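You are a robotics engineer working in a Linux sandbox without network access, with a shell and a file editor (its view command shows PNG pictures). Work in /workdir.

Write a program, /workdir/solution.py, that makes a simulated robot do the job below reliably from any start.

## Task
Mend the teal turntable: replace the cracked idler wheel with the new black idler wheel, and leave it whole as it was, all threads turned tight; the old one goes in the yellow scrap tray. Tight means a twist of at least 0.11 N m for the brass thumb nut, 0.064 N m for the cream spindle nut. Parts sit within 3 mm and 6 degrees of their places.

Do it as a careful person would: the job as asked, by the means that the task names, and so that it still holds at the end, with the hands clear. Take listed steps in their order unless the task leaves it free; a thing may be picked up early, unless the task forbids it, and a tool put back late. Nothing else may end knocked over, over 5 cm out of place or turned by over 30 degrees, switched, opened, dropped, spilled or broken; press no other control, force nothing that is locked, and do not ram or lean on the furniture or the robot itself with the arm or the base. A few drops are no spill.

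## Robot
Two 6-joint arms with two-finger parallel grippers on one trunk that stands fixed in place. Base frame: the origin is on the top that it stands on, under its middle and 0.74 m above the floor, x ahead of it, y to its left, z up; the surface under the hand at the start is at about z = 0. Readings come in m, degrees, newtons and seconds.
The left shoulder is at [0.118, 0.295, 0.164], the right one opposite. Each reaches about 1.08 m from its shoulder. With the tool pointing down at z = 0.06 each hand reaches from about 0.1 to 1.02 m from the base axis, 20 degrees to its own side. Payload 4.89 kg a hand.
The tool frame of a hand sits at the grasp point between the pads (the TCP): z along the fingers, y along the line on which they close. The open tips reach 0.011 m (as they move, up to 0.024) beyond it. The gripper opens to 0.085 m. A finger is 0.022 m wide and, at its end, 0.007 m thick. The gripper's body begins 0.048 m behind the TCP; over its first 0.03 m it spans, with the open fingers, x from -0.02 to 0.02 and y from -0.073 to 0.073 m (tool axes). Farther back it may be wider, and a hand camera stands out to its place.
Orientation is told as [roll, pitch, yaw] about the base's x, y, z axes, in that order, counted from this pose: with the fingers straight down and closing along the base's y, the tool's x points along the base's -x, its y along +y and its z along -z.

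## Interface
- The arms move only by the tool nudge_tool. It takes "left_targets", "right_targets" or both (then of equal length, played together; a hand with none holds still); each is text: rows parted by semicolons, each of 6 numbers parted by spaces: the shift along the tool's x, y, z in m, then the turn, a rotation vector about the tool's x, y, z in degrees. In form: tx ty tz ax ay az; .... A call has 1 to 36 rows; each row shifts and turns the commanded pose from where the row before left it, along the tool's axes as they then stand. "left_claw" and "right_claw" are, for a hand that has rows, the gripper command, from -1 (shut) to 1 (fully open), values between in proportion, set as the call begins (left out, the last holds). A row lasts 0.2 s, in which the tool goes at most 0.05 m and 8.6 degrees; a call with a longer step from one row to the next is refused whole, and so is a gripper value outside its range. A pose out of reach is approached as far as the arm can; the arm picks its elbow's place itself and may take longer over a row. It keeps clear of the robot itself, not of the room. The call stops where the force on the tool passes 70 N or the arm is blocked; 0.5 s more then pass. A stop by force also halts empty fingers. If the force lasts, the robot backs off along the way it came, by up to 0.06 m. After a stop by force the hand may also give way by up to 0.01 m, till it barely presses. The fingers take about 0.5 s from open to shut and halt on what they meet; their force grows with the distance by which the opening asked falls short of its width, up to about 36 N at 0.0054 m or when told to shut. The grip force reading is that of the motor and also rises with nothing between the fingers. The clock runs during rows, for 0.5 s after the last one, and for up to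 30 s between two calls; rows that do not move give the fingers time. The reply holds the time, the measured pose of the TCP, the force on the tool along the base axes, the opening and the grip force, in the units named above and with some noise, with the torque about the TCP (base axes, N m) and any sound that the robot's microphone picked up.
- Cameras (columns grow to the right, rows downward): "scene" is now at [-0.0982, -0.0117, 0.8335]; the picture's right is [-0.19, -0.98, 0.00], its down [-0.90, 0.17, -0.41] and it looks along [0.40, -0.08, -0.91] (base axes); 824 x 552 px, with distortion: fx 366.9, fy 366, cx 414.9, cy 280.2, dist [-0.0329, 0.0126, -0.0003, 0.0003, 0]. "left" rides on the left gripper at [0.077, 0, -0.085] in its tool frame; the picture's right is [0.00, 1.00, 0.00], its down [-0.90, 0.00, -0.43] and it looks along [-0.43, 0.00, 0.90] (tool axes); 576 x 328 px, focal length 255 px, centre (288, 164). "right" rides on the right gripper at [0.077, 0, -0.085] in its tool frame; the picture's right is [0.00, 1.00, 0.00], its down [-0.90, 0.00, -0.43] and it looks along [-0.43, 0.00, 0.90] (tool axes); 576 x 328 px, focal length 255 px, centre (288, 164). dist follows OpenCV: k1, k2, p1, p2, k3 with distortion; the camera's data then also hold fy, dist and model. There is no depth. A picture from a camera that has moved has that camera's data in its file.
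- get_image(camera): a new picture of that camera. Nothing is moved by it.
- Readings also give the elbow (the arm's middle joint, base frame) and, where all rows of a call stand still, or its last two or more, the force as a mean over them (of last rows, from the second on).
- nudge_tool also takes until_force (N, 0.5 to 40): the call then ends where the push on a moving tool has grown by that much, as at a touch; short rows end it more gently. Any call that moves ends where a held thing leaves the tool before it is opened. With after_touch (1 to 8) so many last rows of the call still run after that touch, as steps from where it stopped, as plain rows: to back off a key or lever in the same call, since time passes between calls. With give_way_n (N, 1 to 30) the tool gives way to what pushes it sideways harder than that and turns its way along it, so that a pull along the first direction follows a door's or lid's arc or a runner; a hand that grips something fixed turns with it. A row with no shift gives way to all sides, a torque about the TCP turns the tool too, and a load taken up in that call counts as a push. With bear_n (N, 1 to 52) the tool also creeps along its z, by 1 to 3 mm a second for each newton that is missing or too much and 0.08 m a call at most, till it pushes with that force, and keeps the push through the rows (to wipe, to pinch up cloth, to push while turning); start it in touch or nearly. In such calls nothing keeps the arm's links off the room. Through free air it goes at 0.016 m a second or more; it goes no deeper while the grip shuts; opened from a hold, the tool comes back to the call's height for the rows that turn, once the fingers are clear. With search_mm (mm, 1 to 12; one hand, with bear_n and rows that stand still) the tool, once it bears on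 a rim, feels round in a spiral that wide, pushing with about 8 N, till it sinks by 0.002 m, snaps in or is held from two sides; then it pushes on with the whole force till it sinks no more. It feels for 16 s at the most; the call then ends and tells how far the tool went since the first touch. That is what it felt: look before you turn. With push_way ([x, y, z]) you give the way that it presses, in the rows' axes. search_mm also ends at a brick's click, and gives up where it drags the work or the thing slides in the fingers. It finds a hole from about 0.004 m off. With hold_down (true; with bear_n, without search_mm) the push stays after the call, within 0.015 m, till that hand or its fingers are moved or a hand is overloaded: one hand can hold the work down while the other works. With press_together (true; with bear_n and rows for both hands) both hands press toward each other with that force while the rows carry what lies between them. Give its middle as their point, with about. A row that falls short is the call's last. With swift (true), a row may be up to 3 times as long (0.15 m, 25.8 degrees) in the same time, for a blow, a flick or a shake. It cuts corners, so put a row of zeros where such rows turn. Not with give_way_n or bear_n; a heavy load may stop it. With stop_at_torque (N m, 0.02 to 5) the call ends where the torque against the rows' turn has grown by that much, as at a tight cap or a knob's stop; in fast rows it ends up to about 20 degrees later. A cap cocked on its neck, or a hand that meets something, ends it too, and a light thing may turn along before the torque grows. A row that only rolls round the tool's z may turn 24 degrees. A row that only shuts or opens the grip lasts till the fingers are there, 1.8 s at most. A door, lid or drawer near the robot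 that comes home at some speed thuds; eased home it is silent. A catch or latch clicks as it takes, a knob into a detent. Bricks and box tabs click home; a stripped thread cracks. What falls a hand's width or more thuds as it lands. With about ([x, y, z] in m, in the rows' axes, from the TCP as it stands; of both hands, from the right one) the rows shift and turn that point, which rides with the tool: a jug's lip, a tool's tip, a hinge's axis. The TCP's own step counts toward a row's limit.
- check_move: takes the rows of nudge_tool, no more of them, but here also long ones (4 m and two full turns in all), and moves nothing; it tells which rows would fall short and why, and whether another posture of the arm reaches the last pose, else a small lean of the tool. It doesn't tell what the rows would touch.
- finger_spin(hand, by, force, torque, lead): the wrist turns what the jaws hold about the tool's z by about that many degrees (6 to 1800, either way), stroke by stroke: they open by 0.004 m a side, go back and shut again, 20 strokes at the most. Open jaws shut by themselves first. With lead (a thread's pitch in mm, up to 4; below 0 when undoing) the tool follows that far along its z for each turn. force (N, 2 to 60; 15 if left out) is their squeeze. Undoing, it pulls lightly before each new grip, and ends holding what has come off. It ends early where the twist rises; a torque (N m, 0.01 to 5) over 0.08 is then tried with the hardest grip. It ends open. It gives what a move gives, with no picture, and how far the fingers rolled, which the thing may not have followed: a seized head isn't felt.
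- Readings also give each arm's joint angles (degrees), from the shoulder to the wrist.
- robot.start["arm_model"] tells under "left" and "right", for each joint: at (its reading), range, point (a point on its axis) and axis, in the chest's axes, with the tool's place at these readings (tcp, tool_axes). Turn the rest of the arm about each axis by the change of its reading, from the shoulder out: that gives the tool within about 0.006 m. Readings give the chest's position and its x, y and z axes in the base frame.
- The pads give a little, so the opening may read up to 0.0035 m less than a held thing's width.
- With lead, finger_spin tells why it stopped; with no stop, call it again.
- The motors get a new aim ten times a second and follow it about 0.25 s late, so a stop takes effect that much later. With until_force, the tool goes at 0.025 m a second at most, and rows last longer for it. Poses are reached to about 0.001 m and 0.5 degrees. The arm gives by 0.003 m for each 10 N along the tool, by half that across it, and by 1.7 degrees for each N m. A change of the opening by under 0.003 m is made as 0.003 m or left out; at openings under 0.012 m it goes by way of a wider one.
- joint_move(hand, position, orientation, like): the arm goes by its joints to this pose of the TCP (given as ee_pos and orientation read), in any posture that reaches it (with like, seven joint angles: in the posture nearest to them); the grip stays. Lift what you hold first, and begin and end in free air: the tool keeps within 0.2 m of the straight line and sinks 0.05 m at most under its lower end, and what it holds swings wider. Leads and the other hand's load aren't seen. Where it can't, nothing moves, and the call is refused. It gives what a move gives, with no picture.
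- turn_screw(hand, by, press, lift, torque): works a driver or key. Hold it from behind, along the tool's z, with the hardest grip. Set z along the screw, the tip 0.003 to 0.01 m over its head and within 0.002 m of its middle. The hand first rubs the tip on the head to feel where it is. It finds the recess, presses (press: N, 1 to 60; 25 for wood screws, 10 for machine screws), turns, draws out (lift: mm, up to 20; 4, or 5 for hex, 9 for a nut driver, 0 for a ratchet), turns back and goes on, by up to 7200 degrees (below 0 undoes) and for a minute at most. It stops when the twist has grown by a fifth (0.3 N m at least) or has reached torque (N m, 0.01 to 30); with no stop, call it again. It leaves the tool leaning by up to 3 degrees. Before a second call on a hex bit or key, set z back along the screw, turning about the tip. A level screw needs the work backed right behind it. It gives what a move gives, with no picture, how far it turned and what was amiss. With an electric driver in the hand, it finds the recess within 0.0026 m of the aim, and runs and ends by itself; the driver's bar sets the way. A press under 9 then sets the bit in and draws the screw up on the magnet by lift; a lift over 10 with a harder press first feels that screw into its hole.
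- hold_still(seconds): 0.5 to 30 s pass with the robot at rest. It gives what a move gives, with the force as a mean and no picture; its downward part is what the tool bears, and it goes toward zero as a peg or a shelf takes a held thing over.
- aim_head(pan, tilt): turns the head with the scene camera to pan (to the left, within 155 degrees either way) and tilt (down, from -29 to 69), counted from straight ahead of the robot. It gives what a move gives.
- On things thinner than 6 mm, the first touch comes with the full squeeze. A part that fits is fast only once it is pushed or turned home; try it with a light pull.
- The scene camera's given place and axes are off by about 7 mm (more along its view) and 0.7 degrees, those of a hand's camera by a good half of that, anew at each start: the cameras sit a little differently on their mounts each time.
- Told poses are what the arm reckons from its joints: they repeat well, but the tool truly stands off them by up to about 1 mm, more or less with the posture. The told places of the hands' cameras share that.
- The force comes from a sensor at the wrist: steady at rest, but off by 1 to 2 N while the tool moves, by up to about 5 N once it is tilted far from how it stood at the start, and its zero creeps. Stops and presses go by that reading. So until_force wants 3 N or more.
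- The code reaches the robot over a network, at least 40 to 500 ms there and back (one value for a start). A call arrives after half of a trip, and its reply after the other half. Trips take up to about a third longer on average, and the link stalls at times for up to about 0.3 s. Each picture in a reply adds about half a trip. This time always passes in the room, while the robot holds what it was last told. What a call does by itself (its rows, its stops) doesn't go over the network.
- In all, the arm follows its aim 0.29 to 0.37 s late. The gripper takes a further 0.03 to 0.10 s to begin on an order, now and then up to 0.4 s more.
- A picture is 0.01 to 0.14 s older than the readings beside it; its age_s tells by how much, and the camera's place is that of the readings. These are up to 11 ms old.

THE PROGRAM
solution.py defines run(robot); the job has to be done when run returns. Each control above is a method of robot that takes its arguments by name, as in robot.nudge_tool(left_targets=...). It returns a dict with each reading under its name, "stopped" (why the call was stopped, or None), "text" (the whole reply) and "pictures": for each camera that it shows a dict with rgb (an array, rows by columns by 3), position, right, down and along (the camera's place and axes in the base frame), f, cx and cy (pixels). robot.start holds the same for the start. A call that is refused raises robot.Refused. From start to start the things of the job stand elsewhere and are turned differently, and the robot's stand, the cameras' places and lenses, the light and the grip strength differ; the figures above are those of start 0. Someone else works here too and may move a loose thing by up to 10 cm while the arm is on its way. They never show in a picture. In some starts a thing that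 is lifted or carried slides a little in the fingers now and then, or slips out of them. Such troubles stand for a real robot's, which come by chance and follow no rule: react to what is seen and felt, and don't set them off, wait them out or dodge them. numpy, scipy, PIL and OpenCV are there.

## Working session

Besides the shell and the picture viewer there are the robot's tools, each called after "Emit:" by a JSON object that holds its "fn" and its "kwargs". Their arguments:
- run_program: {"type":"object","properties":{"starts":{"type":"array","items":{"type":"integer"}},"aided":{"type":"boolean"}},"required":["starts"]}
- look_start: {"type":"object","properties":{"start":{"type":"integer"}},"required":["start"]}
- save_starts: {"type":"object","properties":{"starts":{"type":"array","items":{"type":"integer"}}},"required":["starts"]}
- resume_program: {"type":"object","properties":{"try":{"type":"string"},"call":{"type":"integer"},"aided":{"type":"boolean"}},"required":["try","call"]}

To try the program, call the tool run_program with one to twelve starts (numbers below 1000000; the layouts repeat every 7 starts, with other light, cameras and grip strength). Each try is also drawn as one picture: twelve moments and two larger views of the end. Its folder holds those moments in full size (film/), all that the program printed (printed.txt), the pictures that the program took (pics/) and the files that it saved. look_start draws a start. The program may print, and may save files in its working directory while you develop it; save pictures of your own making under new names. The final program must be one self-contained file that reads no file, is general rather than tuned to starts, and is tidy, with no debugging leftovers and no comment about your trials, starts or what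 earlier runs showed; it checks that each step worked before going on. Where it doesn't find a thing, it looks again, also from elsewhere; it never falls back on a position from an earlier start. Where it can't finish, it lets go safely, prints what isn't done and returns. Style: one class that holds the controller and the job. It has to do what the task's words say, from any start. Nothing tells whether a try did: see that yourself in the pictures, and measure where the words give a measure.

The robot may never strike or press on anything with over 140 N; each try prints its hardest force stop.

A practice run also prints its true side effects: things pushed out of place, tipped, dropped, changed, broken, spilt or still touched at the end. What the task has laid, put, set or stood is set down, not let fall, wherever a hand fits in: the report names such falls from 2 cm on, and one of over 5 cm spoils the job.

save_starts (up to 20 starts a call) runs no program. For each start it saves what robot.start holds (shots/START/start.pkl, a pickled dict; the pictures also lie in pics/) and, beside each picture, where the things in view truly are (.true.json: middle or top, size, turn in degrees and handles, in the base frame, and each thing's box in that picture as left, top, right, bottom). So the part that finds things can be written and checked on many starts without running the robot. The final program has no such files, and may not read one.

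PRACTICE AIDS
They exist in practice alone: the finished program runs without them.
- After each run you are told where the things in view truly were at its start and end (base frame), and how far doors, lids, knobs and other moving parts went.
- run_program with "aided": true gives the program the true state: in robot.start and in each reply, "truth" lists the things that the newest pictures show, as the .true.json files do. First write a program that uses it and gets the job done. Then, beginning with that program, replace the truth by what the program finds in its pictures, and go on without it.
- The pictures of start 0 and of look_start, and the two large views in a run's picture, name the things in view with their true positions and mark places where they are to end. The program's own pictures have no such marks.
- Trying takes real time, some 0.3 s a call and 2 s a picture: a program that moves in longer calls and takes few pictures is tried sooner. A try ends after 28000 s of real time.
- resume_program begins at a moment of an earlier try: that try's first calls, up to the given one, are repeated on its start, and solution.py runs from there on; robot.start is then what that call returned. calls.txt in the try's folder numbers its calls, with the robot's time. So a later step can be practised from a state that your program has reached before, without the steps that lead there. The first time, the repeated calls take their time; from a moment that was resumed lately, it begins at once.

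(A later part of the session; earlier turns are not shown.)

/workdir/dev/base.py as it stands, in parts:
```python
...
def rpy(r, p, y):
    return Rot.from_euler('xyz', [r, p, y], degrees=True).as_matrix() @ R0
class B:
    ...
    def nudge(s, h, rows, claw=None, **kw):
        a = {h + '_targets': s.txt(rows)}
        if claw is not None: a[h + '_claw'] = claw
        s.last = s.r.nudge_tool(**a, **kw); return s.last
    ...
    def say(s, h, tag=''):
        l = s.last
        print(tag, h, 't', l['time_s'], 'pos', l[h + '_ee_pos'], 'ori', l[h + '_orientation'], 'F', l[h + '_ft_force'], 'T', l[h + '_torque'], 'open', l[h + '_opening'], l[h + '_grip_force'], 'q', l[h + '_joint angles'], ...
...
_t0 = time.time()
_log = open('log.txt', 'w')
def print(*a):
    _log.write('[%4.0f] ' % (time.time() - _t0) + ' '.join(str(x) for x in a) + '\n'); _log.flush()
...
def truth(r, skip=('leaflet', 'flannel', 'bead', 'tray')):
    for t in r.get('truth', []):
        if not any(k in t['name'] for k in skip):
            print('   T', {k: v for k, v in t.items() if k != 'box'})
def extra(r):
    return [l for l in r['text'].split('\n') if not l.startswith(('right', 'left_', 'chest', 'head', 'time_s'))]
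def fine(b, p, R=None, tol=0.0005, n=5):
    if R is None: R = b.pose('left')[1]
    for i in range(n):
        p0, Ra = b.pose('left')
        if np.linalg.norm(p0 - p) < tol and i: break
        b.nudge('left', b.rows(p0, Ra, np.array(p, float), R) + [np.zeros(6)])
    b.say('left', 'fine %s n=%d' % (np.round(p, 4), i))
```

View /workdir/v/a.png

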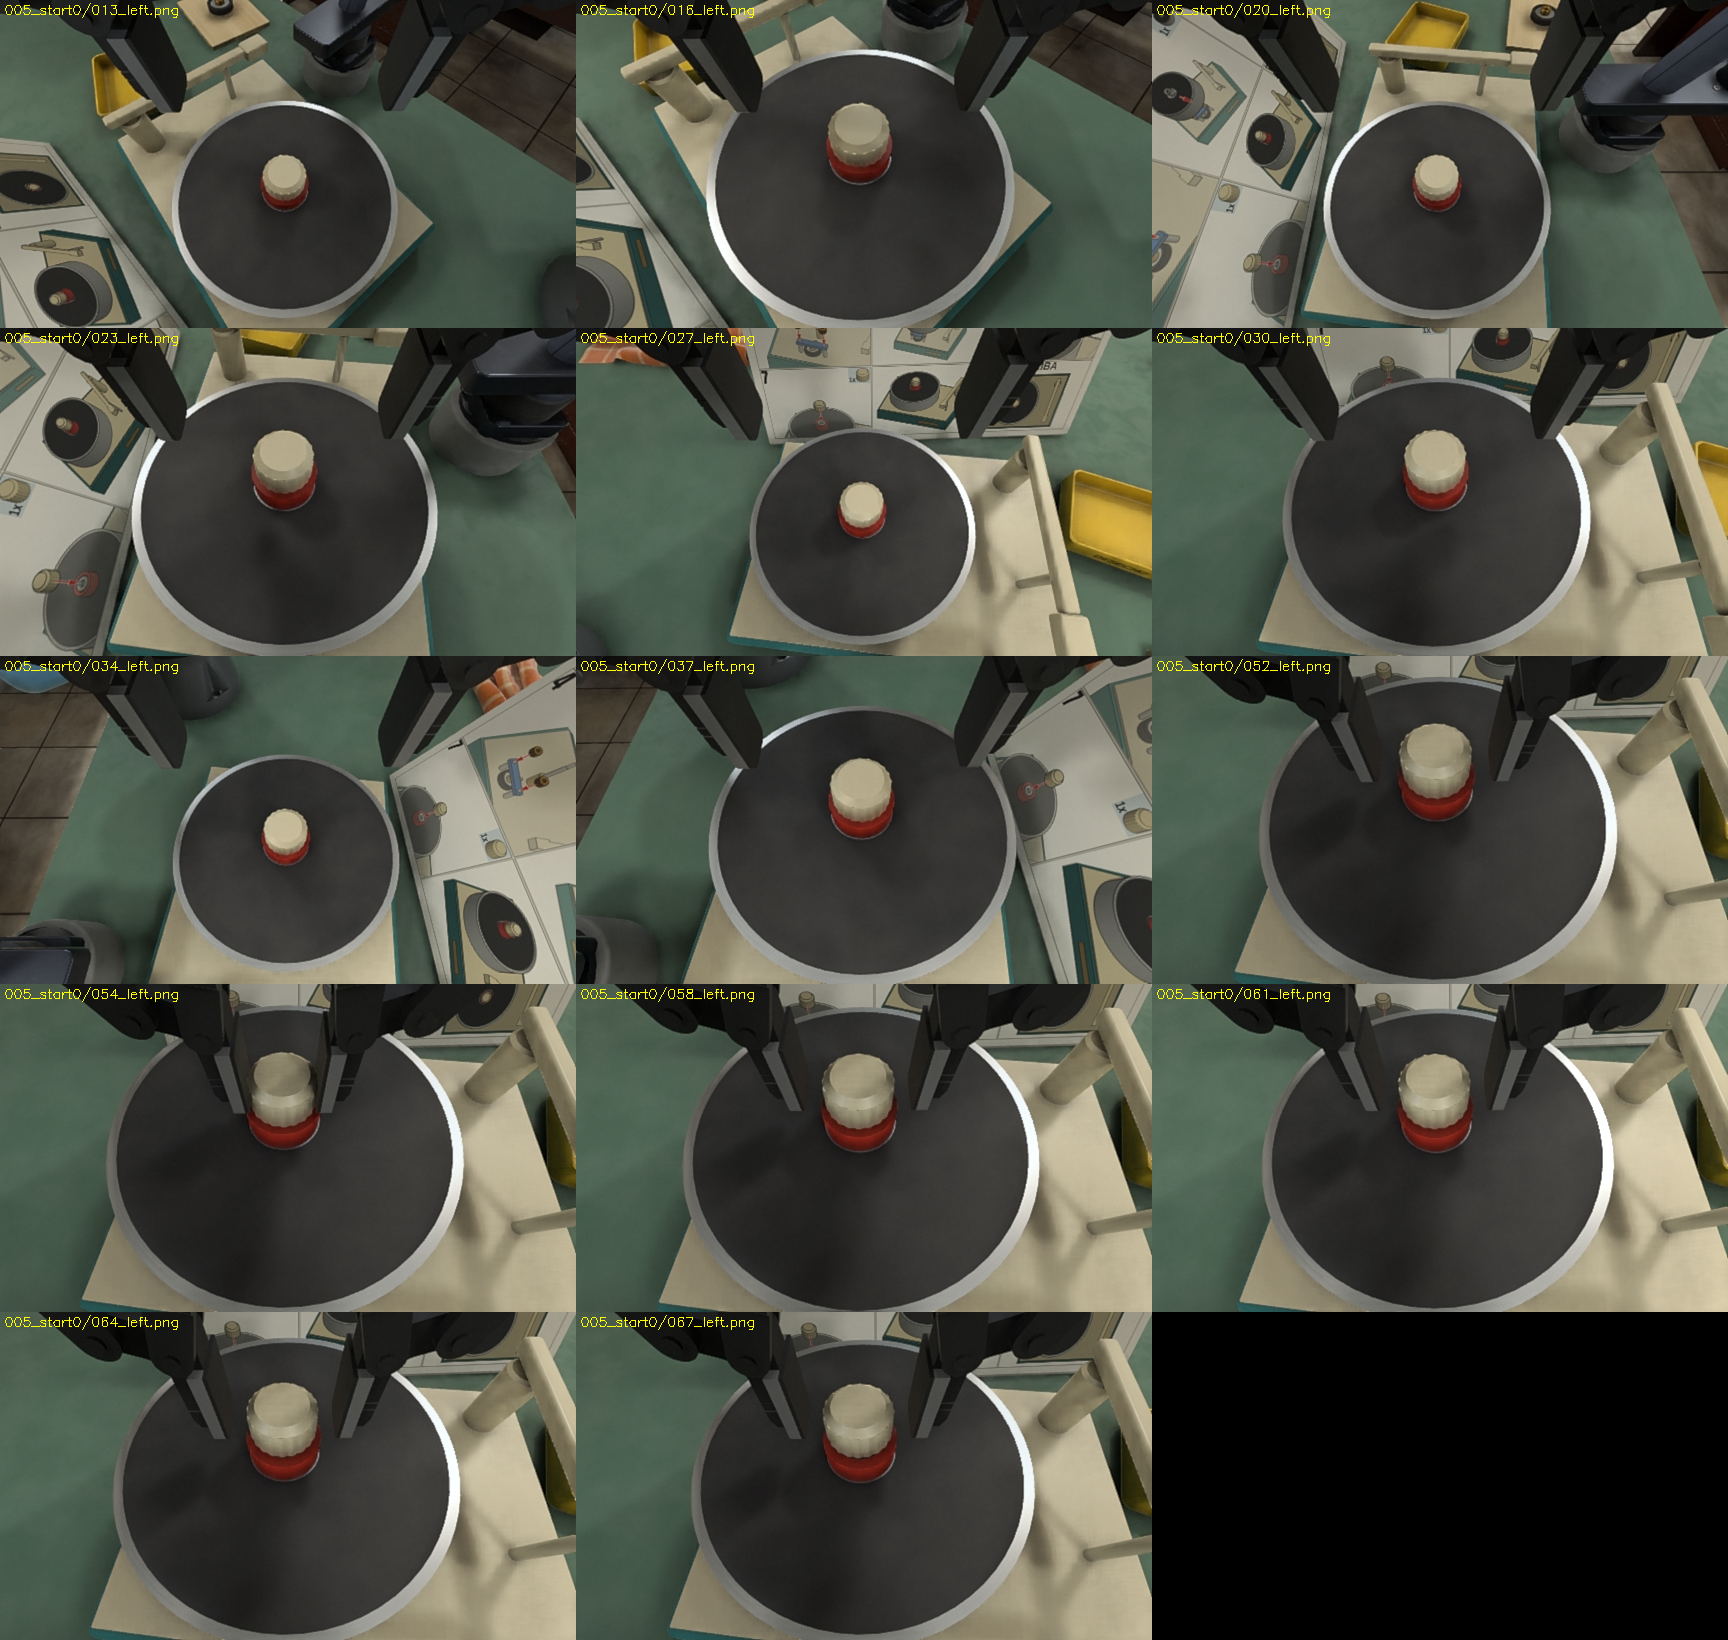

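```bash
cd /workdir; sed -i "s/    _log.write(' '.join/    _log.write('[%4.0f] ' % (time.time() - _t0) + ' '.join/; s/^_log = open/_t0 = time.time()\n_log = open/" dev/base.py; cat > dev/e5.py <<'EOF'
def run(robot):
    b = B(robot); h = 'left'
    S = np.array([0.213, 0.105, 0])
    fine(b, S + [0, 0, 0.1395], rpy(0, 0, 0))
    for i in range(8):
        r = b.last = robot.finger_spin(hand=h, by=-360, lead=-1.0, force=20)
        b.say(h, 'spin'); print(extra(r))
        pic, r2 = b.pic(h); truth(r2, ('leaflet', 'flannel', 'bead', 'tray', 'board', 'black', 'ring', 'platter'))
        if b.last['left_grip_force'] > 3: break
    b.nudge(h, [np.zeros(6)])
EOF
cat dev/base.py dev/e5.py > solution.py
```

```text
(no output)
```

Emit:
{"fn": "resume_program", "kwargs": {"try": "005_start0", "call": 53, "aided": true}}

```text
start 0: the program ran to its end; ended at 306 s after 8 calls; force stops 0; side effects: rp crown is still touched; picture: runs/006_start0/film.png
truly, at the start (base frame, m): teal turntable middle [0.209, 0.067, 0.062], turned -97.0 degrees; black idler wheel middle [0.037, -0.232, 0.024], turned -101.0 degrees; turntable platter middle [0.213, 0.105, 0.081], turned -97.0 degrees; red centre ring middle [0.213, 0.105, 0.101], turned -97.0 degrees; cream spindle nut middle [0.213, 0.105, 0.119], turned -97.0 degrees; yellow scrap tray top [0.23, -0.192, 0.004], turned -113.0 degrees; turntable leaflet middle [0.457, 0.027, 0.133], turned -88.0 degrees; orange flannel middle [0.596, 0.442, 0.007], its own corners [[0.685, 0.589, 0.001], [0.535, 0.593, 0.001], [0.523, 0.293, 0.001], [0.622, 0.293, 0.021]], 40% lying open
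truly, at the end (base frame, m): teal turntable middle [0.208, 0.068, 0.062], turned -96.0 degrees; black idler wheel middle [0.037, -0.232, 0.024], turned -101.0 degrees; turntable platter middle [0.212, 0.106, 0.081], turned -96.0 degrees; red centre ring middle [0.212, 0.106, 0.101], turned -96.0 degrees; cream spindle nut middle [0.213, 0.106, 0.131], turned 8.0 degrees; yellow scrap tray top [0.23, -0.192, 0.004], turned -113.0 degrees; turntable leaflet middle [0.457, 0.027, 0.133], turned -88.0 degrees; yellow scrap tray middle [0.23, -0.192, 0.013], turned -113.0 degrees; spare part board middle [0.037, -0.232, 0.013], turned -101.0 degrees
```

```bash
cd /workdir; R=$(ls -d runs/* | tail -1); echo $R; cat $R/log.txt | cut -c1-330; tail -5 $R/calls.txt
```

```text
runs/006_start0
[ 801] fine [0.213  0.105  0.1395] n=1 left t 223.5 pos [0.2127, 0.1052, 0.1397] ori [0.2, 0.0, 0.0] F [0.1, -0.1, 0.6] T [0.01, 0.02, 0.0] open 0.0473 0.1 q [41.7, -16.3, 0.0, 135.2, 118.9, 90.1, 41.7] stop None pics []
[ 939] spin left t 259.1 pos [0.2125, 0.1056, 0.1406] ori [0.6, -0.1, -0.2] F [-0.4, -0.5, 0.0] T [0.09, -0.07, -0.02] open 0.0473 0.0 q [42.0, -16.2, 0.0, 135.0, 118.5, 90.5, 41.7] stop None pics []
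[ 939] ['fingers rolled: -360.0', 'strokes: 4']
[ 941]    T {'name': 'teal turntable', 'centre': [0.208, 0.068, 0.062], 'size': [0.3, 0.22, 0.124], 'yaw': -96.0, 'tilt': 0, 'foot_top_z': [0.0, 0.124]}
[ 941]    T {'name': 'cream spindle nut', 'centre': [0.213, 0.106, 0.124], 'size': [0.032, 0.032, 0.018], 'yaw': -102.0, 'tilt': 0, 'foot_top_z': [0.115, 0.133]}
[1110] spin left t 296.3 pos [0.2125, 0.1055, 0.1414] ori [1.2, -0.4, 0.1] F [-0.1, 0.1, 0.3] T [-0.01, -0.03, 0.0] open 0.0473 0.0 q [42.4, -16.0, 0.0, 134.7, 118.2, 91.1, 42.5] stop None pics []
[1110] ['fingers rolled: -360.0', 'strokes: 4']
[1113]    T {'name': 'teal turntable', 'centre': [0.208, 0.068, 0.062], 'size': [0.3, 0.22, 0.124], 'yaw': -96.0, 'tilt': 0, 'foot_top_z': [0.0, 0.124]}
[1113]    T {'name': 'cream spindle nut', 'centre': [0.213, 0.106, 0.125], 'size': [0.032, 0.032, 0.018], 'yaw': -102.0, 'tilt': 0, 'foot_top_z': [0.116, 0.134]}
[1159] spin left t 304.9 pos [0.2122, 0.1056, 0.147] ori [-0.8, -1.1, 110.0] F [-0.1, 0.0, -0.4] T [0.0, -0.03, -0.02] open 0.0316 35.5 q [42.5, -16.4, 0.0, 134.0, 117.0, 91.2, 152.5] stop it has come off its thread and is still held pics []
[1159] ['fingers rolled: -110.0', 'strokes: 2', 'stopped: it has come off its thread and is still held']
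[1161]    T {'name': 'teal turntable', 'centre': [0.208, 0.068, 0.062], 'size': [0.3, 0.22, 0.124], 'yaw': -96.0, 'tilt': 0, 'foot_top_z': [0.0, 0.124]}
[1161]    T {'name': 'cream spindle nut', 'centre': [0.213, 0.106, 0.131], 'size': [0.032, 0.032, 0.018], 'yaw': 8.0, 'tilt': 2, 'foot_top_z': [0.121, 0.14]}
57 296.3 s finger_spin
58 296.5 s get_image
59 304.9 s finger_spin
60 305.2 s get_image
61 306.3 s nudge_tool
```

```bash
cd /workdir; cat > dev/base.py <<'EOF'
import numpy as np, cv2, time, pickle, json, traceback
from scipy.spatial.transform import Rotation as Rot
R0 = np.diag([-1.0, 1.0, -1.0])
_t0 = time.time()
_log = open('log.txt', 'w')
def print(*a):
    _log.write('[%4.0f] ' % (time.time() - _t0) + ' '.join(str(x) for x in a) + '\n'); _log.flush()
def rpy(r, p, y):
    return Rot.from_euler('xyz', [r, p, y], degrees=True).as_matrix() @ R0
def Y(y): return rpy(0, 0, y)
Z6 = np.zeros(6)
def extra(r):
    return [l for l in r['text'].split('\n') if not l.startswith(('right', 'left_', 'chest', 'head', 'time_s', 'left joints'))]
class B:
    def __init__(s, robot):
        s.r = robot; s.last = robot.start; s.cmd = {h: s.pose(h) for h in ('left', 'right')}; s.shots = []; s.T = []
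    def pose(s, h='left'):
        return np.array(s.last[h + '_ee_pos']), rpy(*s.last[h + '_orientation'])
    def sync(s): s.cmd['left'] = s.pose()
    def rows(s, p0, Ra, p1, Rb, step=0.048, ang=8.4):
        rv = Rot.from_matrix(Ra.T @ Rb).as_rotvec()
        n = max(1, int(np.ceil(max(np.linalg.norm(p1 - p0) / step, np.degrees(np.linalg.norm(rv)) / ang))))
        out = []; R = Ra.copy(); dR = Rot.from_rotvec(rv / n).as_matrix()
        for i in range(n):
            out.append(np.r_[R.T @ (p1 - p0) / n, np.degrees(rv / n)]); R = R @ dR
        return out
    def path(s, h, pts, step=0.048):
        p, R = s.cmd[h]; rows = []
        for q, Q in pts:
            Q = R if Q is None else Q; q = np.array(q, float)
            rows += s.rows(p, R, q, Q, step); p, R = q, Q
        return rows
    def txt(s, rows):
        return '; '.join(' '.join('%.6f' % v for v in r) for r in rows)
    def nudge(s, rows, claw=None, rrows=None, tag='', **kw):
        n = max(len(rows), len(rrows or []))
        rows = list(rows) + [Z6] * (n - len(rows))
        if rrows: rrows = list(rrows) + [Z6] * (n - len(rrows))
        for i in range(0, n, 36):
            a = {'left_targets': s.txt(rows[i:i + 36])}
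            if rrows: a['right_targets'] = s.txt(rrows[i:i + 36])
            if claw is not None: a['left_claw'] = float(claw)
            s.last = s.r.nudge_tool(**a, **kw)
        for h, rr in (('left', rows), ('right', rrows or [])):
            p, R = s.cmd[h]
            for r in rr: p = p + R @ r[:3]; R = R @ Rot.from_rotvec(r[3:], degrees=True).as_matrix()
            s.cmd[h] = (p, R)
        s.say(tag)
        if s.last['stopped']: s.sync()
        return s.last
    def go(s, p, yaw=None, claw=None, step=0.048, still=0, tag='go', **kw):
        return s.nudge(s.path('left', [(p, None if yaw is None else Y(yaw))], step) + [Z6] * still, claw, tag=tag, **kw)
    def via(s, pts, claw=None, still=0):
        return s.nudge(s.path('left', [(p, None if y is None else Y(y)) for p, y in pts]) + [Z6] * still, claw, tag='via')
    def say(s, tag=''):
        l = s.last; h = 'left'
        print('%-6s t%.1f' % (tag, l['time_s']), l[h + '_ee_pos'], 'e', np.round((s.pose()[0] - s.cmd[h][0]) * 1000, 1).tolist(), l[h + '_orientation'], 'F', l.get('left_mean force', l[h + '_ft_force']), 'T', l[h + '_torque'], 'o', l[h + '_opening'], l[h + '_grip_force'], *extra(l))
    def pic(s, tag='', cam='left'):
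        r = s.r.get_image(camera=cam); s.T = r.get('truth', [])
        s.shots.append(dict(tag=tag, cam=cam, pic=r['pictures'][cam], truth=s.T, read={k: v for k, v in s.last.items() if k not in ('pictures', 'text', 'truth', 'arm_model')}))
        return r['pictures'][cam]
    def thing(s, key):
        return [t for t in s.T if key in t['name'] and 'centre' in t]
    def truth(s, *keys):
        for k in keys:
            for t in s.thing(k): print('   T', t['name'], t['centre'], t.get('size'), t.get('yaw'), t.get('tilt'), t.get('foot_top_z'))
    def save(s): pickle.dump(s.shots, open('shots.pkl', 'wb'))
def cl(w): return w / 0.0853 * 2 - 1
def polar(a, d=0.45):
    a_ = np.radians(a); c, s = np.cos(a_), np.sin(a_)
    return [0.06 + d*c - 0.127*s, -0.42 + d*s + 0.127*c, 0.45], Y(a)
def start(b, S):
    p, R = b.cmd['right']; q, _ = b.cmd['left']
    rr = b.path('right', [([p[0], p[1], 0.45], Y(0))] + [polar(a) for a in (0, -40, -80, -120)])
    lr = b.path('left', [([q[0], q[1], 0.38], Y(0))]) + [Z6] * 6
    b.nudge(lr, rrows=rr, tag='park')
    b.via([([0.28, 0.2, 0.36], -45), ([S[0], S[1], 0.2], -90)], still=1)
def roll(a, per=24.0):
    n = int(np.ceil(abs(a) / per)); return [np.array([0, 0, 0, 0, 0, a / n])] * n
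def undo(b, name, xy, z, w, pitch=0.001, first=4):
    """fingers stand round the nut; strokes from joint -165 to 165"""
    for k in range(10):
        q = b.last['left_joint angles'][-1]
        b.nudge(roll(q + 165), cl(w + 0.008), tag='back') if k == 0 else b.nudge([Z6] + roll(330), cl(w + 0.008), tag='back')
        b.go([xy[0], xy[1], z + k * pitch * 330 / 360], None, -1, still=2, tag='grip')
        b.nudge(roll(-330) + [Z6] * 2, tag='turn')
        if k >= first:
            p = b.cmd['left'][0]
            r = b.go(p + [0, 0, 0.003], step=0.001, still=3, tag='pull')
            b.pic('pull'); b.truth(name)
            if r.get('left_mean force', r['left_ft_force'])[2] > -3: return True
            b.go(p, tag='relax')
    return False
def yaw_of(b): return b.last['left_orientation'][2]
def place(b, xy, z, w, yaw, hi=0.21):
    p = b.cmd['left'][0]
    b.via([([p[0], p[1], hi], None)], still=3); b.pic('held')
    b.nudge(roll(yaw_of(b) + b.last['left_joint angles'][-1] * 0 - yaw) if abs(yaw_of(b) - yaw) < 150 and False else roll(b.last['left_joint angles'][-1] - 0), tag='mid')
    b.via([([xy[0], xy[1], hi], yaw), ([xy[0], xy[1], z + 0.008], yaw)], still=2)
    b.go([xy[0], xy[1], z - 0.006], step=0.002, until_force=3, tag='down')
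    b.nudge([Z6] * 2, cl(w + 0.015), tag='open')
    p = b.cmd['left'][0]
    b.go(p + [0, 0, 0.05], still=1); b.pic('parked')
EOF
cat > dev/e6.py <<'EOF'
def job(b):
    b.pic('scene', 'scene')
    S = np.array(b.thing('cream')[0]['centre'][:2])
    start(b, S); b.pic('scene2', 'scene')
    b.pic('calib')
    for yaw, z, d in ((-90, 0.16, (0, 0)), (0, 0.16, (0, 0)), (90, 0.16, (0, 0)), (90, 0.22, (0.02, 0.02))):
        b.go([*(S + d), z], yaw, still=1); b.pic('calib')
    b.go([*S, 0.16], 0, cl(0.045))
    b.go([*S, 0.136])
    if not undo(b, 'cream', S, 0.136, 0.032, first=5): return
    place(b, (0.35, 0.345), 0.026, 0.032, 0); b.truth('cream')
    b.via([([0.35, 0.345, 0.2], 0), ([*S, 0.2], 0), ([*S, 0.16], 0)], still=1); b.pic('ring'); b.truth('ring', 'platter', 'teal')
    S = np.array(b.thing('ring')[0]['centre'][:2])
    b.go([*S, 0.119], 0, cl(0.052)); b.nudge([Z6] * 3, -1, tag='grip'); b.pic('ring grip')
    place(b, (0.43, 0.345), 0.025, 0.038, 0); b.truth('ring')
    b.via([([0.43, 0.345, 0.2], 0), ([*S, 0.2], 0), ([*S, 0.16], 0)], still=1); b.pic('hub'); b.truth('platter', 'teal')
    S = np.array(b.thing('platter')[0]['centre'][:2])
    b.go([*S, 0.120], 0, cl(0.045), still=2); b.nudge([Z6] * 3, -1, tag='grip'); b.pic('hub grip')
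    b.go([*S, 0.13], step=0.004, still=3); b.pic('hub lift')
    place(b, (0.40, 0.51), 0.068, 0.03, 0, hi=0.23); b.truth('platter')
    b.via([([0.40, 0.51, 0.2], 0), ([*S, 0.2], 0)], claw=1, still=1); b.pic('mech'); b.pic('scene3', 'scene'); b.truth('')
    C = np.array(b.thing('cracked')[0]['centre'][:2]) if b.thing('cracked') else S - [0.055, 0]
    for yaw in (0, -90, -150):
        b.go([*C, 0.145], yaw, still=1); b.pic('mech')
    b.truth('thumb', 'bridge', 'cracked')
    nuts = b.thing('thumb')
    for k, t in enumerate(nuts):
        xy = np.array(t['centre'][:2]); w = t['size'][0]; z = t['foot_top_z'][0] + 0.0255
        b.go([*xy, 0.145], -90, cl(w + 0.012)); b.go([*xy, z + 0.02], -90, still=1); b.pic('thumb')
        b.go([*xy, z], step=0.005, until_force=5)
        if not undo(b, 'thumb', xy, z, w, first=3): return
        place(b, (S[0] + 0.03 - 0.05 * k, S[1] - 0.085), 0.0655, w, -90, hi=0.16); b.truth('thumb', 'teal')
        p = b.cmd['left'][0]; b.go([p[0], p[1], 0.16])
    for yaw in (-90, 0):
        b.go([*C, 0.16], yaw, 1); b.go([*C, 0.13], yaw, still=1); b.pic('bridge'); b.go([*C, 0.16])
    b.truth('')
def run(robot):
    b = B(robot)
    try: job(b)
    except Exception: print(traceback.format_exc())
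    b.save()
EOF
cat dev/base.py dev/e6.py > solution.py
```

```text
(no output)
```

Emit:
{"fn": "run_program", "kwargs": {"starts": [0,1,4], "aided": true}}

```text
start 0: the program ran to its end; ended at 382 s after 184 calls; force stops 0; side effects: none; picture: runs/007_start0/film.png
truly, at the start (base frame, m): teal turntable middle [0.209, 0.067, 0.062], turned -97.0 degrees; black idler wheel middle [0.037, -0.232, 0.024], turned -101.0 degrees; turntable platter middle [0.213, 0.105, 0.081], turned -97.0 degrees; red centre ring middle [0.213, 0.105, 0.101], turned -97.0 degrees; cream spindle nut middle [0.213, 0.105, 0.119], turned -97.0 degrees; yellow scrap tray top [0.23, -0.192, 0.004], turned -113.0 degrees; turntable leaflet middle [0.457, 0.027, 0.133], turned -88.0 degrees; orange flannel middle [0.596, 0.442, 0.007], its own corners [[0.685, 0.589, 0.001], [0.535, 0.593, 0.001], [0.523, 0.293, 0.001], [0.622, 0.293, 0.021]], 40% lying open
truly, at the end (base frame, m): teal turntable middle [0.209, 0.068, 0.062], turned -97.0 degrees; black idler wheel middle [0.037, -0.232, 0.024], turned -101.0 degrees; blue keeper bar middle [0.147, 0.113, 0.072], turned -97.0 degrees; turntable platter middle [0.399, 0.51, 0.029], turned -98.0 degrees; red centre ring middle [0.43, 0.346, 0.008], turned -97.0 degrees; brass thumb nut middle [0.243, 0.021, 0.052], turned -157.0 degrees; brass thumb nut middle [0.193, 0.019, 0.052], turned -151.0 degrees; cream spindle nut middle [0.35, 0.345, 0.009], turned -70.0 degrees; cracked idler wheel middle [0.147, 0.113, 0.06], turned -97.0 degrees; yellow scrap tray top [0.23, -0.192, 0.004], turned -113.0 degrees; turntable leaflet middle [0.457, 0.027, 0.133], turned -88.0 degrees; yellow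 scrap tray middle [0.23, -0.192, 0.013], turned -113.0 degrees; spare part board middle [0.037, -0.232, 0.013], turned -101.0 degrees

start 1: the program ran to its end; ended at 411 s after 184 calls; force stops 0; side effects: none; picture: runs/007_start1/film.png
truly, at the start (base frame, m): teal turntable middle [0.194, 0.004, 0.062], turned -91.0 degrees; black idler wheel middle [0.082, -0.247, 0.024], turned -84.0 degrees; turntable platter middle [0.195, 0.042, 0.081], turned -91.0 degrees; red centre ring middle [0.195, 0.042, 0.101], turned -91.0 degrees; cream spindle nut middle [0.195, 0.042, 0.119], turned -91.0 degrees; yellow scrap tray top [0.238, -0.29, 0.004], turned -93.0 degrees; turntable leaflet middle [0.434, 0.023, 0.133], turned -93.0 degrees; red bead middle [0.51, -0.4, 0.014], turned -8.0 degrees; orange flannel middle [0.596, 0.442, 0.007], its own corners [[0.685, 0.589, 0.001], [0.535, 0.593, 0.001], [0.523, 0.293, 0.001], [0.622, 0.293, 0.021]], 40% lying open; yellow scrap tray middle [0.238, -0.29, 0.013], turned -93.0 degrees
truly, at the end (base frame, m): teal turntable middle [0.195, 0.004, 0.062], turned -92.0 degrees; black idler wheel middle [0.082, -0.247, 0.024], turned -84.0 degrees; blue keeper bar middle [0.128, 0.044, 0.072], turned -92.0 degrees; turntable platter middle [0.399, 0.509, 0.029], turned -91.0 degrees; brass thumb nut middle [0.226, -0.045, 0.052], turned -139.0 degrees; brass thumb nut middle [0.175, -0.043, 0.052], turned -135.0 degrees; cream spindle nut middle [0.349, 0.344, 0.009], turned -56.0 degrees; cracked idler wheel middle [0.129, 0.044, 0.06], turned -92.0 degrees; yellow scrap tray top [0.238, -0.29, 0.004], turned -93.0 degrees; turntable leaflet middle [0.434, 0.023, 0.133], turned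 -93.0 degrees; spare part board middle [0.082, -0.247, 0.013], turned -84.0 degrees; yellow scrap tray middle [0.238, -0.29, 0.013], turned -93.0 degrees

start 4: the program ran to its end; ended at 371 s after 184 calls; force stops 0; side effects: none; picture: runs/007_start4/film.png
truly, at the start (base frame, m): teal turntable middle [0.196, 0.037, 0.062], turned -96.0 degrees; black idler wheel middle [0.029, -0.266, 0.024], turned -70.0 degrees; turntable platter middle [0.2, 0.075, 0.081], turned -96.0 degrees; red centre ring middle [0.2, 0.075, 0.101], turned -96.0 degrees; cream spindle nut middle [0.2, 0.075, 0.119], turned -96.0 degrees; yellow scrap tray top [0.255, -0.22, 0.004], turned -88.0 degrees; turntable leaflet middle [0.444, 0.014, 0.133], turned -90.0 degrees; orange flannel middle [0.596, 0.442, 0.007], its own corners [[0.685, 0.589, 0.001], [0.535, 0.593, 0.001], [0.523, 0.293, 0.001], [0.622, 0.293, 0.021]], 40% lying open; red bead middle [0.51, -0.4, 0.014], turned -8.0 degrees; yellow scrap tray middle [0.255, -0.22, 0.013], turned -88.0 degrees
truly, at the end (base frame, m): teal turntable middle [0.196, 0.037, 0.062], turned -96.0 degrees; black idler wheel middle [0.029, -0.266, 0.024], turned -70.0 degrees; blue keeper bar middle [0.133, 0.082, 0.072], turned -96.0 degrees; turntable platter middle [0.398, 0.51, 0.029], turned -96.0 degrees; red centre ring middle [0.43, 0.345, 0.008], turned -96.0 degrees; brass thumb nut middle [0.231, -0.012, 0.052], turned -150.0 degrees; brass thumb nut middle [0.18, -0.011, 0.052], turned -142.0 degrees; cream spindle nut middle [0.351, 0.345, 0.009], turned -62.0 degrees; cracked idler wheel middle [0.133, 0.082, 0.06], turned -96.0 degrees; yellow scrap tray top [0.255, -0.22, 0.004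], turned -88.0 degrees; turntable leaflet middle [0.444, 0.014, 0.133], turned -90.0 degrees; yellow scrap tray middle [0.255, -0.22, 0.013], turned -88.0 degrees; spare part board middle [0.029, -0.266, 0.013], turned -70.0 degrees
```

```bash
cd /workdir; ls runs; for R in $(ls -d runs/* | tail -3); do tail -1 $R/log.txt | cut -c1-200; done; cat $(ls -d runs/*start0 | tail -1)/log.txt | cut -c1-220 | head -80
```

```text
002_start0
003_start0
004_start0
005_start0
006_start0
007_start0
007_start1
007_start4
[1103]    T spare part board [0.037, -0.232, 0.013] [0.14, 0.11, 0.025] -101.0 0 [0.0, 0.025]
[1167]    T yellow scrap tray [0.238, -0.29, 0.013] [0.12, 0.1, 0.025] -93.0 0 [0.0, 0.025]
[1099]    T spare part board [0.029, -0.266, 0.013] [0.14, 0.11, 0.025] -70.0 0 [0.0, 0.025]
[  14] park   t7.3 [0.5875, 0.518, 0.38] e [-0.2, 0.1, 0.0] [0.0, 0.0, 0.0] F [-0.4, 0.1, 0.6] T [-0.03, -0.06, -0.01] o 0.0853 0.1
[  21] via    t11.5 [0.2124, 0.1062, 0.1999] e [-0.6, 1.2, -0.1] [-0.1, -0.1, -89.8] F [0.2, 0.1, 0.2] T [-0.01, 0.03, 0.0] o 0.0853 0.0
[  25] go     t13.3 [0.213, 0.1059, 0.1599] e [0.0, 0.9, -0.1] [-0.1, -0.1, -89.7] F [-0.7, 0.1, 0.8] T [-0.02, -0.1, 0.01] o 0.0853 0.0
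[  30] go     t16.9 [0.2123, 0.1052, 0.1595] e [-0.7, 0.2, -0.5] [0.0, -0.1, 0.2] F [-0.3, 0.2, 0.5] T [-0.04, -0.05, 0.01] o 0.0853 0.0
[  37] go     t20.4 [0.2124, 0.1052, 0.1598] e [-0.6, 0.2, -0.2] [0.1, -0.1, 90.1] F [-0.2, 0.4, 0.1] T [-0.05, -0.04, 0.01] o 0.0853 0.0
[  40] go     t22.2 [0.2332, 0.1255, 0.22] e [0.2, 0.5, 0.0] [0.1, -0.1, 90.1] F [-0.4, 0.5, 0.2] T [-0.08, -0.07, 0.0] o 0.0853 0.1
[  47] go     t25.5 [0.2126, 0.105, 0.1601] e [-0.4, -0.0, 0.1] [0.1, 0.2, 0.1] F [-0.1, -0.2, 0.0] T [0.03, -0.01, 0.0] o 0.0451 0.0
[  48] go     t26.5 [0.2128, 0.1052, 0.1356] e [-0.2, 0.2, -0.4] [0.1, 0.2, 0.3] F [-0.3, 0.3, 0.3] T [-0.05, -0.05, 0.01] o 0.0451 0.1
[  52] back   t29.1 [0.2125, 0.1049, 0.1355] e [-0.5, -0.1, -0.5] [-0.2, 0.1, 153.0] F [-0.2, 0.1, 0.4] T [-0.03, -0.03, -0.01] o 0.0405 0.0
[  58] grip   t30.8 [0.2128, 0.1053, 0.1357] e [-0.2, 0.3, -0.3] [-0.2, 0.1, 153.2] F [-0.06, 0.12, 0.86] T [0.08, -0.08, 0.02] o 0.0321 36.1
[  74] turn   t34.9 [0.2132, 0.1057, 0.1365] e [0.2, 0.7, 0.5] [-0.1, -0.1, 123.6] F [-1.28, -0.43, 3.23] T [0.04, -0.07, -0.02] o 0.0321 35.2
[  80] back   t38.9 [0.213, 0.1056, 0.1357] e [0.0, 0.6, -0.3] [0.1, 0.0, 152.8] F [0.0, 0.0, 0.1] T [0.01, 0.0, 0.0] o 0.0405 0.1
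[  90] grip   t41.4 [0.213, 0.1055, 0.1358] e [0.0, 0.5, -1.1] [0.1, 0.0, 153.0] F [0.05, -0.58, -0.48] T [0.03, -0.05, 0.01] o 0.0316 35.5
[ 104] turn   t45.4 [0.213, 0.1056, 0.1367] e [0.0, 0.6, -0.2] [-0.1, 0.0, 123.1] F [-0.16, -0.89, -0.01] T [0.11, -0.03, 0.0] o 0.0316 35.8
[ 110] back   t50.2 [0.213, 0.1052, 0.137] e [0.0, 0.2, 0.1] [-0.1, -0.1, 153.1] F [-0.4, 0.2, 0.5] T [-0.02, -0.06, -0.01] o 0.0405 0.1
[ 114] grip   t51.9 [0.213, 0.1052, 0.1371] e [0.0, 0.2, -0.7] [-0.1, -0.1, 153.1] F [-0.42, 0.33, 0.98] T [0.02, -0.07, -0.01] o 0.0316 35.9
[ 129] turn   t55.9 [0.2131, 0.1054, 0.1382] e [0.1, 0.4, 0.4] [-0.1, 0.1, 123.4] F [-0.68, 0.55, 3.76] T [-0.1, -0.04, -0.02] o 0.0316 35.7
[ 135] back   t59.9 [0.2129, 0.1052, 0.1373] e [-0.1, 0.2, -0.5] [0.0, -0.2, 153.1] F [-0.3, -0.1, 0.1] T [0.02, -0.04, -0.02] o 0.0408 0.0
[ 141] grip   t62.4 [0.213, 0.1052, 0.1374] e [0.0, 0.2, -1.4] [0.1, -0.1, 153.1] F [0.36, -0.08, -0.05] T [0.02, -0.08, -0.01] o 0.0321 35.6
[ 158] turn   t66.4 [0.2134, 0.1054, 0.1381] e [0.4, 0.4, -0.7] [0.0, -0.2, 123.0] F [-0.25, -0.28, -0.05] T [-0.02, -0.05, 0.0] o 0.0321 36.0
[ 163] back   t71.2 [0.2134, 0.1051, 0.1381] e [0.4, 0.1, -0.7] [0.1, -0.1, 153.1] F [0.3, -0.4, -0.4] T [0.05, 0.05, -0.01] o 0.0405 0.0
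[ 174] grip   t73.7 [0.2134, 0.1052, 0.1382] e [0.4, 0.2, -1.5] [0.1, -0.1, 153.1] F [1.02, -0.27, -0.55] T [0.06, 0.02, 0.0] o 0.0316 36.1
[ 196] turn   t77.7 [0.2131, 0.1053, 0.1394] e [0.1, 0.3, -0.3] [-0.2, -0.1, 123.3] F [-0.46, -0.55, 0.31] T [0.04, -0.11, -0.01] o 0.0316 35.7
[ 207] back   t82.6 [0.2125, 0.105, 0.1389] e [-0.5, 0.0, -0.8] [0.3, 0.0, 153.1] F [-0.1, -0.3, 0.2] T [0.04, -0.02, -0.01] o 0.0405 0.1
[ 214] grip   t85.0 [0.2128, 0.1055, 0.1391] e [-0.2, 0.5, -1.5] [0.2, 0.0, 153.1] F [-0.01, -1.17, -0.02] T [0.14, -0.1, -0.02] o 0.0316 35.7
[ 230] turn   t89.0 [0.2131, 0.1057, 0.1399] e [0.1, 0.7, -0.7] [0.2, -0.1, 123.1] F [-1.08, -0.85, 0.22] T [0.03, -0.06, 0.0] o 0.0316 35.7
[ 241] pull   t91.2 [0.2131, 0.1057, 0.1399] e [0.1, 0.7, -3.7] [0.2, 0.0, 123.0] F [0.62, -1.44, -9.53] T [0.05, -0.07, 0.0] o 0.0316 35.3
[ 243]    T cream spindle nut [0.213, 0.105, 0.125] [0.032, 0.032, 0.018] 83.0 0 [0.116, 0.134]
[ 248] relax  t92.6 [0.2131, 0.1057, 0.1399] e [0.1, 0.7, -0.7] [0.2, -0.1, 123.0] F [-1.0, 0.3, -0.9] T [0.07, -0.04, 0.0] o 0.0316 36.2
[ 256] back   t97.4 [0.213, 0.1052, 0.1398] e [0.0, 0.2, -0.8] [-0.1, -0.2, 153.2] F [-0.4, -0.1, 0.4] T [0.02, -0.07, -0.02] o 0.0408 0.0
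[ 263] grip   t99.0 [0.213, 0.1053, 0.14] e [0.0, 0.3, -1.5] [-0.2, -0.1, 153.2] F [-0.17, 0.0, 0.35] T [0.04, -0.15, -0.01] o 0.0321 35.6
[ 283] turn   t103.1 [0.2133, 0.1054, 0.1408] e [0.3, 0.4, -0.7] [0.1, -0.1, 123.2] F [-0.5, 0.19, 0.31] T [-0.03, -0.06, -0.01] o 0.0321 35.8
[ 294] pull   t105.3 [0.2131, 0.1052, 0.1438] e [0.1, 0.2, -0.7] [0.1, -0.1, 123.2] F [-0.85, 0.05, 0.22] T [-0.04, -0.15, -0.02] o 0.0321 35.8
[ 296]    T cream spindle nut [0.213, 0.105, 0.129] [0.032, 0.032, 0.018] 53.0 0 [0.12, 0.138]
[ 301] via    t107.4 [0.2129, 0.1055, 0.2102] e [-0.1, 0.5, 0.2] [0.1, -0.1, 123.2] F [-0.15, 0.15, -0.38] T [0.04, 0.03, -0.01] o 0.0321 35.7
[ 308] mid    t109.9 [0.2124, 0.1055, 0.2095] e [-0.6, 0.5, -0.5] [0.0, 0.0, -41.3] F [-0.1, 0.5, -0.3] T [-0.08, -0.02, -0.01] o 0.0321 35.8
[ 318] via    t113.2 [0.3497, 0.3455, 0.0339] e [-0.3, 0.5, -0.1] [-0.2, -0.1, -0.2] F [0.41, 0.07, 0.23] T [-0.03, 0.01, -0.01] o 0.0321 36.2
[ 323] down   t115.5 [0.3501, 0.3451, 0.0243] e [0.1, 0.1, 4.3] [-0.2, -0.1, -0.2] F [-0.3, -0.3, 1.8] T [0.01, -0.07, -0.01] o 0.0321 35.2 stopped in row 8 (left hand): the force on the tool changed by as much as was as
[ 326] open   t116.9 [0.3501, 0.3451, 0.0243] e [0.0, 0.0, 0.0] [-0.2, -0.1, -0.2] F [-0.39, -0.32, 1.37] T [0.03, -0.05, -0.01] o 0.0475 0.0
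[ 329] go     t118.3 [0.3497, 0.3451, 0.0745] e [-0.4, 0.0, 0.2] [-0.2, -0.1, -0.2] F [-0.3, -0.4, 0.4] T [0.05, -0.05, -0.02] o 0.0475 0.0
[ 330]    T cream spindle nut [0.35, 0.345, 0.009] [0.032, 0.032, 0.018] -70.0 0 [0.0, 0.018]
[ 335] via    t121.7 [0.2141, 0.1046, 0.1599] e [1.1, -0.4, -0.1] [0.2, 0.2, 0.3] F [-0.3, 0.2, 0.4] T [-0.03, -0.06, 0.0] o 0.0475 0.1
[ 336]    T red centre ring [0.213, 0.105, 0.101] [0.038, 0.038, 0.015] -97.0 0 [0.094, 0.109]
[ 336]    T turntable platter [0.213, 0.105, 0.081] [0.188, 0.188, 0.057] -97.0 0 [0.052, 0.109]
[ 336]    T teal turntable [0.209, 0.067, 0.062] [0.3, 0.22, 0.124] -97.0 0 [0.0, 0.124]
[ 339] go     t123.0 [0.2139, 0.1042, 0.1191] e [0.9, -0.8, 0.1] [0.2, 0.2, 0.3] F [0.2, 0.0, 0.5] T [0.01, 0.01, -0.01] o 0.0524 0.1
[ 343] grip   t124.8 [0.2135, 0.1044, 0.1185] e [0.5, -0.6, -0.5] [0.1, 0.1, 0.3] F [0.37, -0.07, 0.75] T [0.0, 0.06, -0.01] o 0.0375 35.5
[ 350] via    t127.0 [0.2139, 0.1043, 0.2096] e [0.9, -0.7, -0.4] [0.1, 0.2, 0.3] F [-0.32, -0.07, 0.31] T [0.05, 0.03, -0.01] o 0.0375 35.6
[ 354] mid    t128.5 [0.2138, 0.1043, 0.2094] e [0.8, -0.7, -0.6] [0.0, 0.2, -41.5] F [-0.2, 0.2, 0.2] T [-0.03, -0.03, -0.01] o 0.0375 36.0
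[ 364] via    t131.9 [0.4297, 0.3459, 0.0336] e [-0.3, 0.9, 0.6] [0.2, 0.1, 0.1] F [0.23, 0.03, -0.23] T [0.0, -0.04, 0.0] o 0.0375 35.8
[ 370] down   t133.9 [0.4299, 0.3457, 0.0252] e [-0.1, 0.7, 6.2] [0.2, 0.1, 0.1] F [-0.6, 0.3, 1.0] T [-0.03, -0.1, -0.01] o 0.0375 36.3 stopped in row 6 (left hand): the force on the tool changed by as much as was asked
[ 373] open   t135.3 [0.4299, 0.3457, 0.0251] e [0.0, 0.0, -0.1] [0.2, 0.2, 0.1] F [-0.77, 0.37, 0.51] T [-0.06, -0.1, -0.01] o 0.0529 0.0
[ 375] go     t136.7 [0.4299, 0.3457, 0.0752] e [0.0, 0.0, -0.0] [0.2, 0.1, 0.1] F [0.3, 0.1, 0.3] T [-0.01, 0.03, -0.02] o 0.0529 0.0
[ 376]    T red centre ring [0.43, 0.346, 0.008] [0.038, 0.038, 0.015] -97.0 0 [0.0, 0.015]
[ 382] via    t140.3 [0.2136, 0.1047, 0.1605] e [0.6, -0.3, 0.5] [-0.1, 0.0, 0.1] F [0.3, 0.3, 1.2] T [-0.04, 0.02, 0.0] o 0.0529 0.1
[ 383]    T turntable platter [0.213, 0.105, 0.081] [0.188, 0.188, 0.057] -97.0 0 [0.052, 0.109]
[ 383]    T teal turntable [0.209, 0.067, 0.062] [0.3, 0.22, 0.124] -97.0 0 [0.0, 0.124]
[ 386] go     t142.0 [0.2139, 0.1042, 0.1196] e [0.9, -0.8, -0.4] [-0.1, 0.0, 0.1] F [0.29, -0.24, 0.14] T [-0.04, -0.04, -0.01] o 0.0448 0.1
[ 392] grip   t143.6 [0.2137, 0.1046, 0.1196] e [0.7, -0.4, -0.4] [-0.1, 0.0, 0.1] F [-0.48, 0.5, 0.67] T [0.02, -0.06, 0.0] o 0.0235 35.7
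[ 402] go     t146.0 [0.2135, 0.1049, 0.1285] e [0.5, -0.1, -1.5] [0.0, 0.0, 0.1] F [0.31, -0.06, -4.6] T [0.06, -0.04, -0.02] o 0.0235 35.6
[ 411] via    t148.3 [0.2134, 0.1044, 0.2296] e [0.4, -0.6, -0.4] [0.0, 0.0, 0.1] F [-0.61, 0.09, -3.67] T [0.06, -0.06, -0.02] o 0.0235 35.7
[ 417] mid    t149.8 [0.2133, 0.1044, 0.2295] e [0.3, -0.6, -0.5] [-0.1, 0.0, -41.5] F [-0.3, -0.2, -3.2] T [0.02, -0.06, -0.02] o 0.0235 35.6
[ 429] via    t153.8 [0.3998, 0.5099, 0.0755] e [-0.2, -0.1, -0.5] [0.2, -0.1, 0.1] F [0.12, 0.63, -4.58] T [-0.06, -0.1, -0.01] o 0.0235 35.7
[ 435] down   t155.8 [0.3996, 0.5096, 0.0681] e [-0.4, -0.4, 6.1] [0.2, -0.1, 0.1] F [-0.2, -0.2, -3.5] T [0.04, -0.04, -0.02] o 0.0235 35.1 stopped in row 6 (left hand): the force on the tool changed by as much as was a
[ 438] open   t157.2 [0.3998, 0.5098, 0.068] e [0.2, 0.2, -0.1] [0.1, -0.1, 0.1] F [-0.4, 0.31, 0.02] T [-0.03, -0.1, -0.01] o 0.0456 0.0
[ 441] go     t158.7 [0.3999, 0.5097, 0.1186] e [0.3, 0.1, 0.5] [0.2, -0.1, 0.1] F [-0.5, -0.1, 0.0] T [0.01, -0.08, -0.01] o 0.0456 0.1
[ 442]    T turntable platter [0.399, 0.51, 0.029] [0.188, 0.188, 0.057] -98.0 0 [0.0, 0.057]
[ 448] via    t162.4 [0.2138, 0.1058, 0.2021] e [0.8, 0.8, 2.1] [-0.2, 0.0, 0.1] F [0.3, 0.5, -0.1] T [-0.06, 0.05, -0.01] o 0.0853 0.0
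[ 450]    T teal turntable [0.209, 0.067, 0.062] [0.3, 0.22, 0.124] -97.0 0 [0.0, 0.124]
[ 450]    T black idler wheel [0.037, -0.232, 0.024] [0.044, 0.044, 0.016] -101.0 0 [0.016, 0.032]
[ 450]    T blue keeper bar [0.147, 0.113, 0.072] [0.08, 0.016, 0.006] -97.0 0 [0.068, 0.075]
[ 450]    T turntable platter [0.399, 0.51, 0.029] [0.188, 0.188, 0.057] -98.0 0 [0.0, 0.057]
[ 450]    T red centre ring [0.43, 0.346, 0.008] [0.038, 0.038, 0.015] -97.0 0 [0.0, 0.015]
[ 450]    T brass thumb nut [0.15, 0.145, 0.08] [0.02, 0.02, 0.012] -97.0 0 [0.074, 0.086]
[ 450]    T brass thumb nut [0.143, 0.081, 0.08] [0.02, 0.02, 0.012] -97.0 0 [0.074, 0.086]
[ 450]    T cream spindle nut [0.35, 0.345, 0.009] [0.032, 0.032, 0.018] -70.0 0 [0.0, 0.018]
[ 450]    T cracked idler wheel [0.147, 0.113, 0.06] [0.044, 0.044, 0.016] -97.0 0 [0.052, 0.068]
[ 450]    T turntable leaflet [0.457, 0.027, 0.133] [0.42, 0.193, 0.265] -88.0 0 [0.0, 0.265]
[ 450]    T yellow scrap tray [0.23, -0.192, 0.013] [0.12, 0.1, 0.025] -113.0 0 [0.0, 0.025]
[ 450]    T spare part board [0.037, -0.232, 0.013] [0.14, 0.11, 0.025] -101.0 0 [0.0, 0.025]
```

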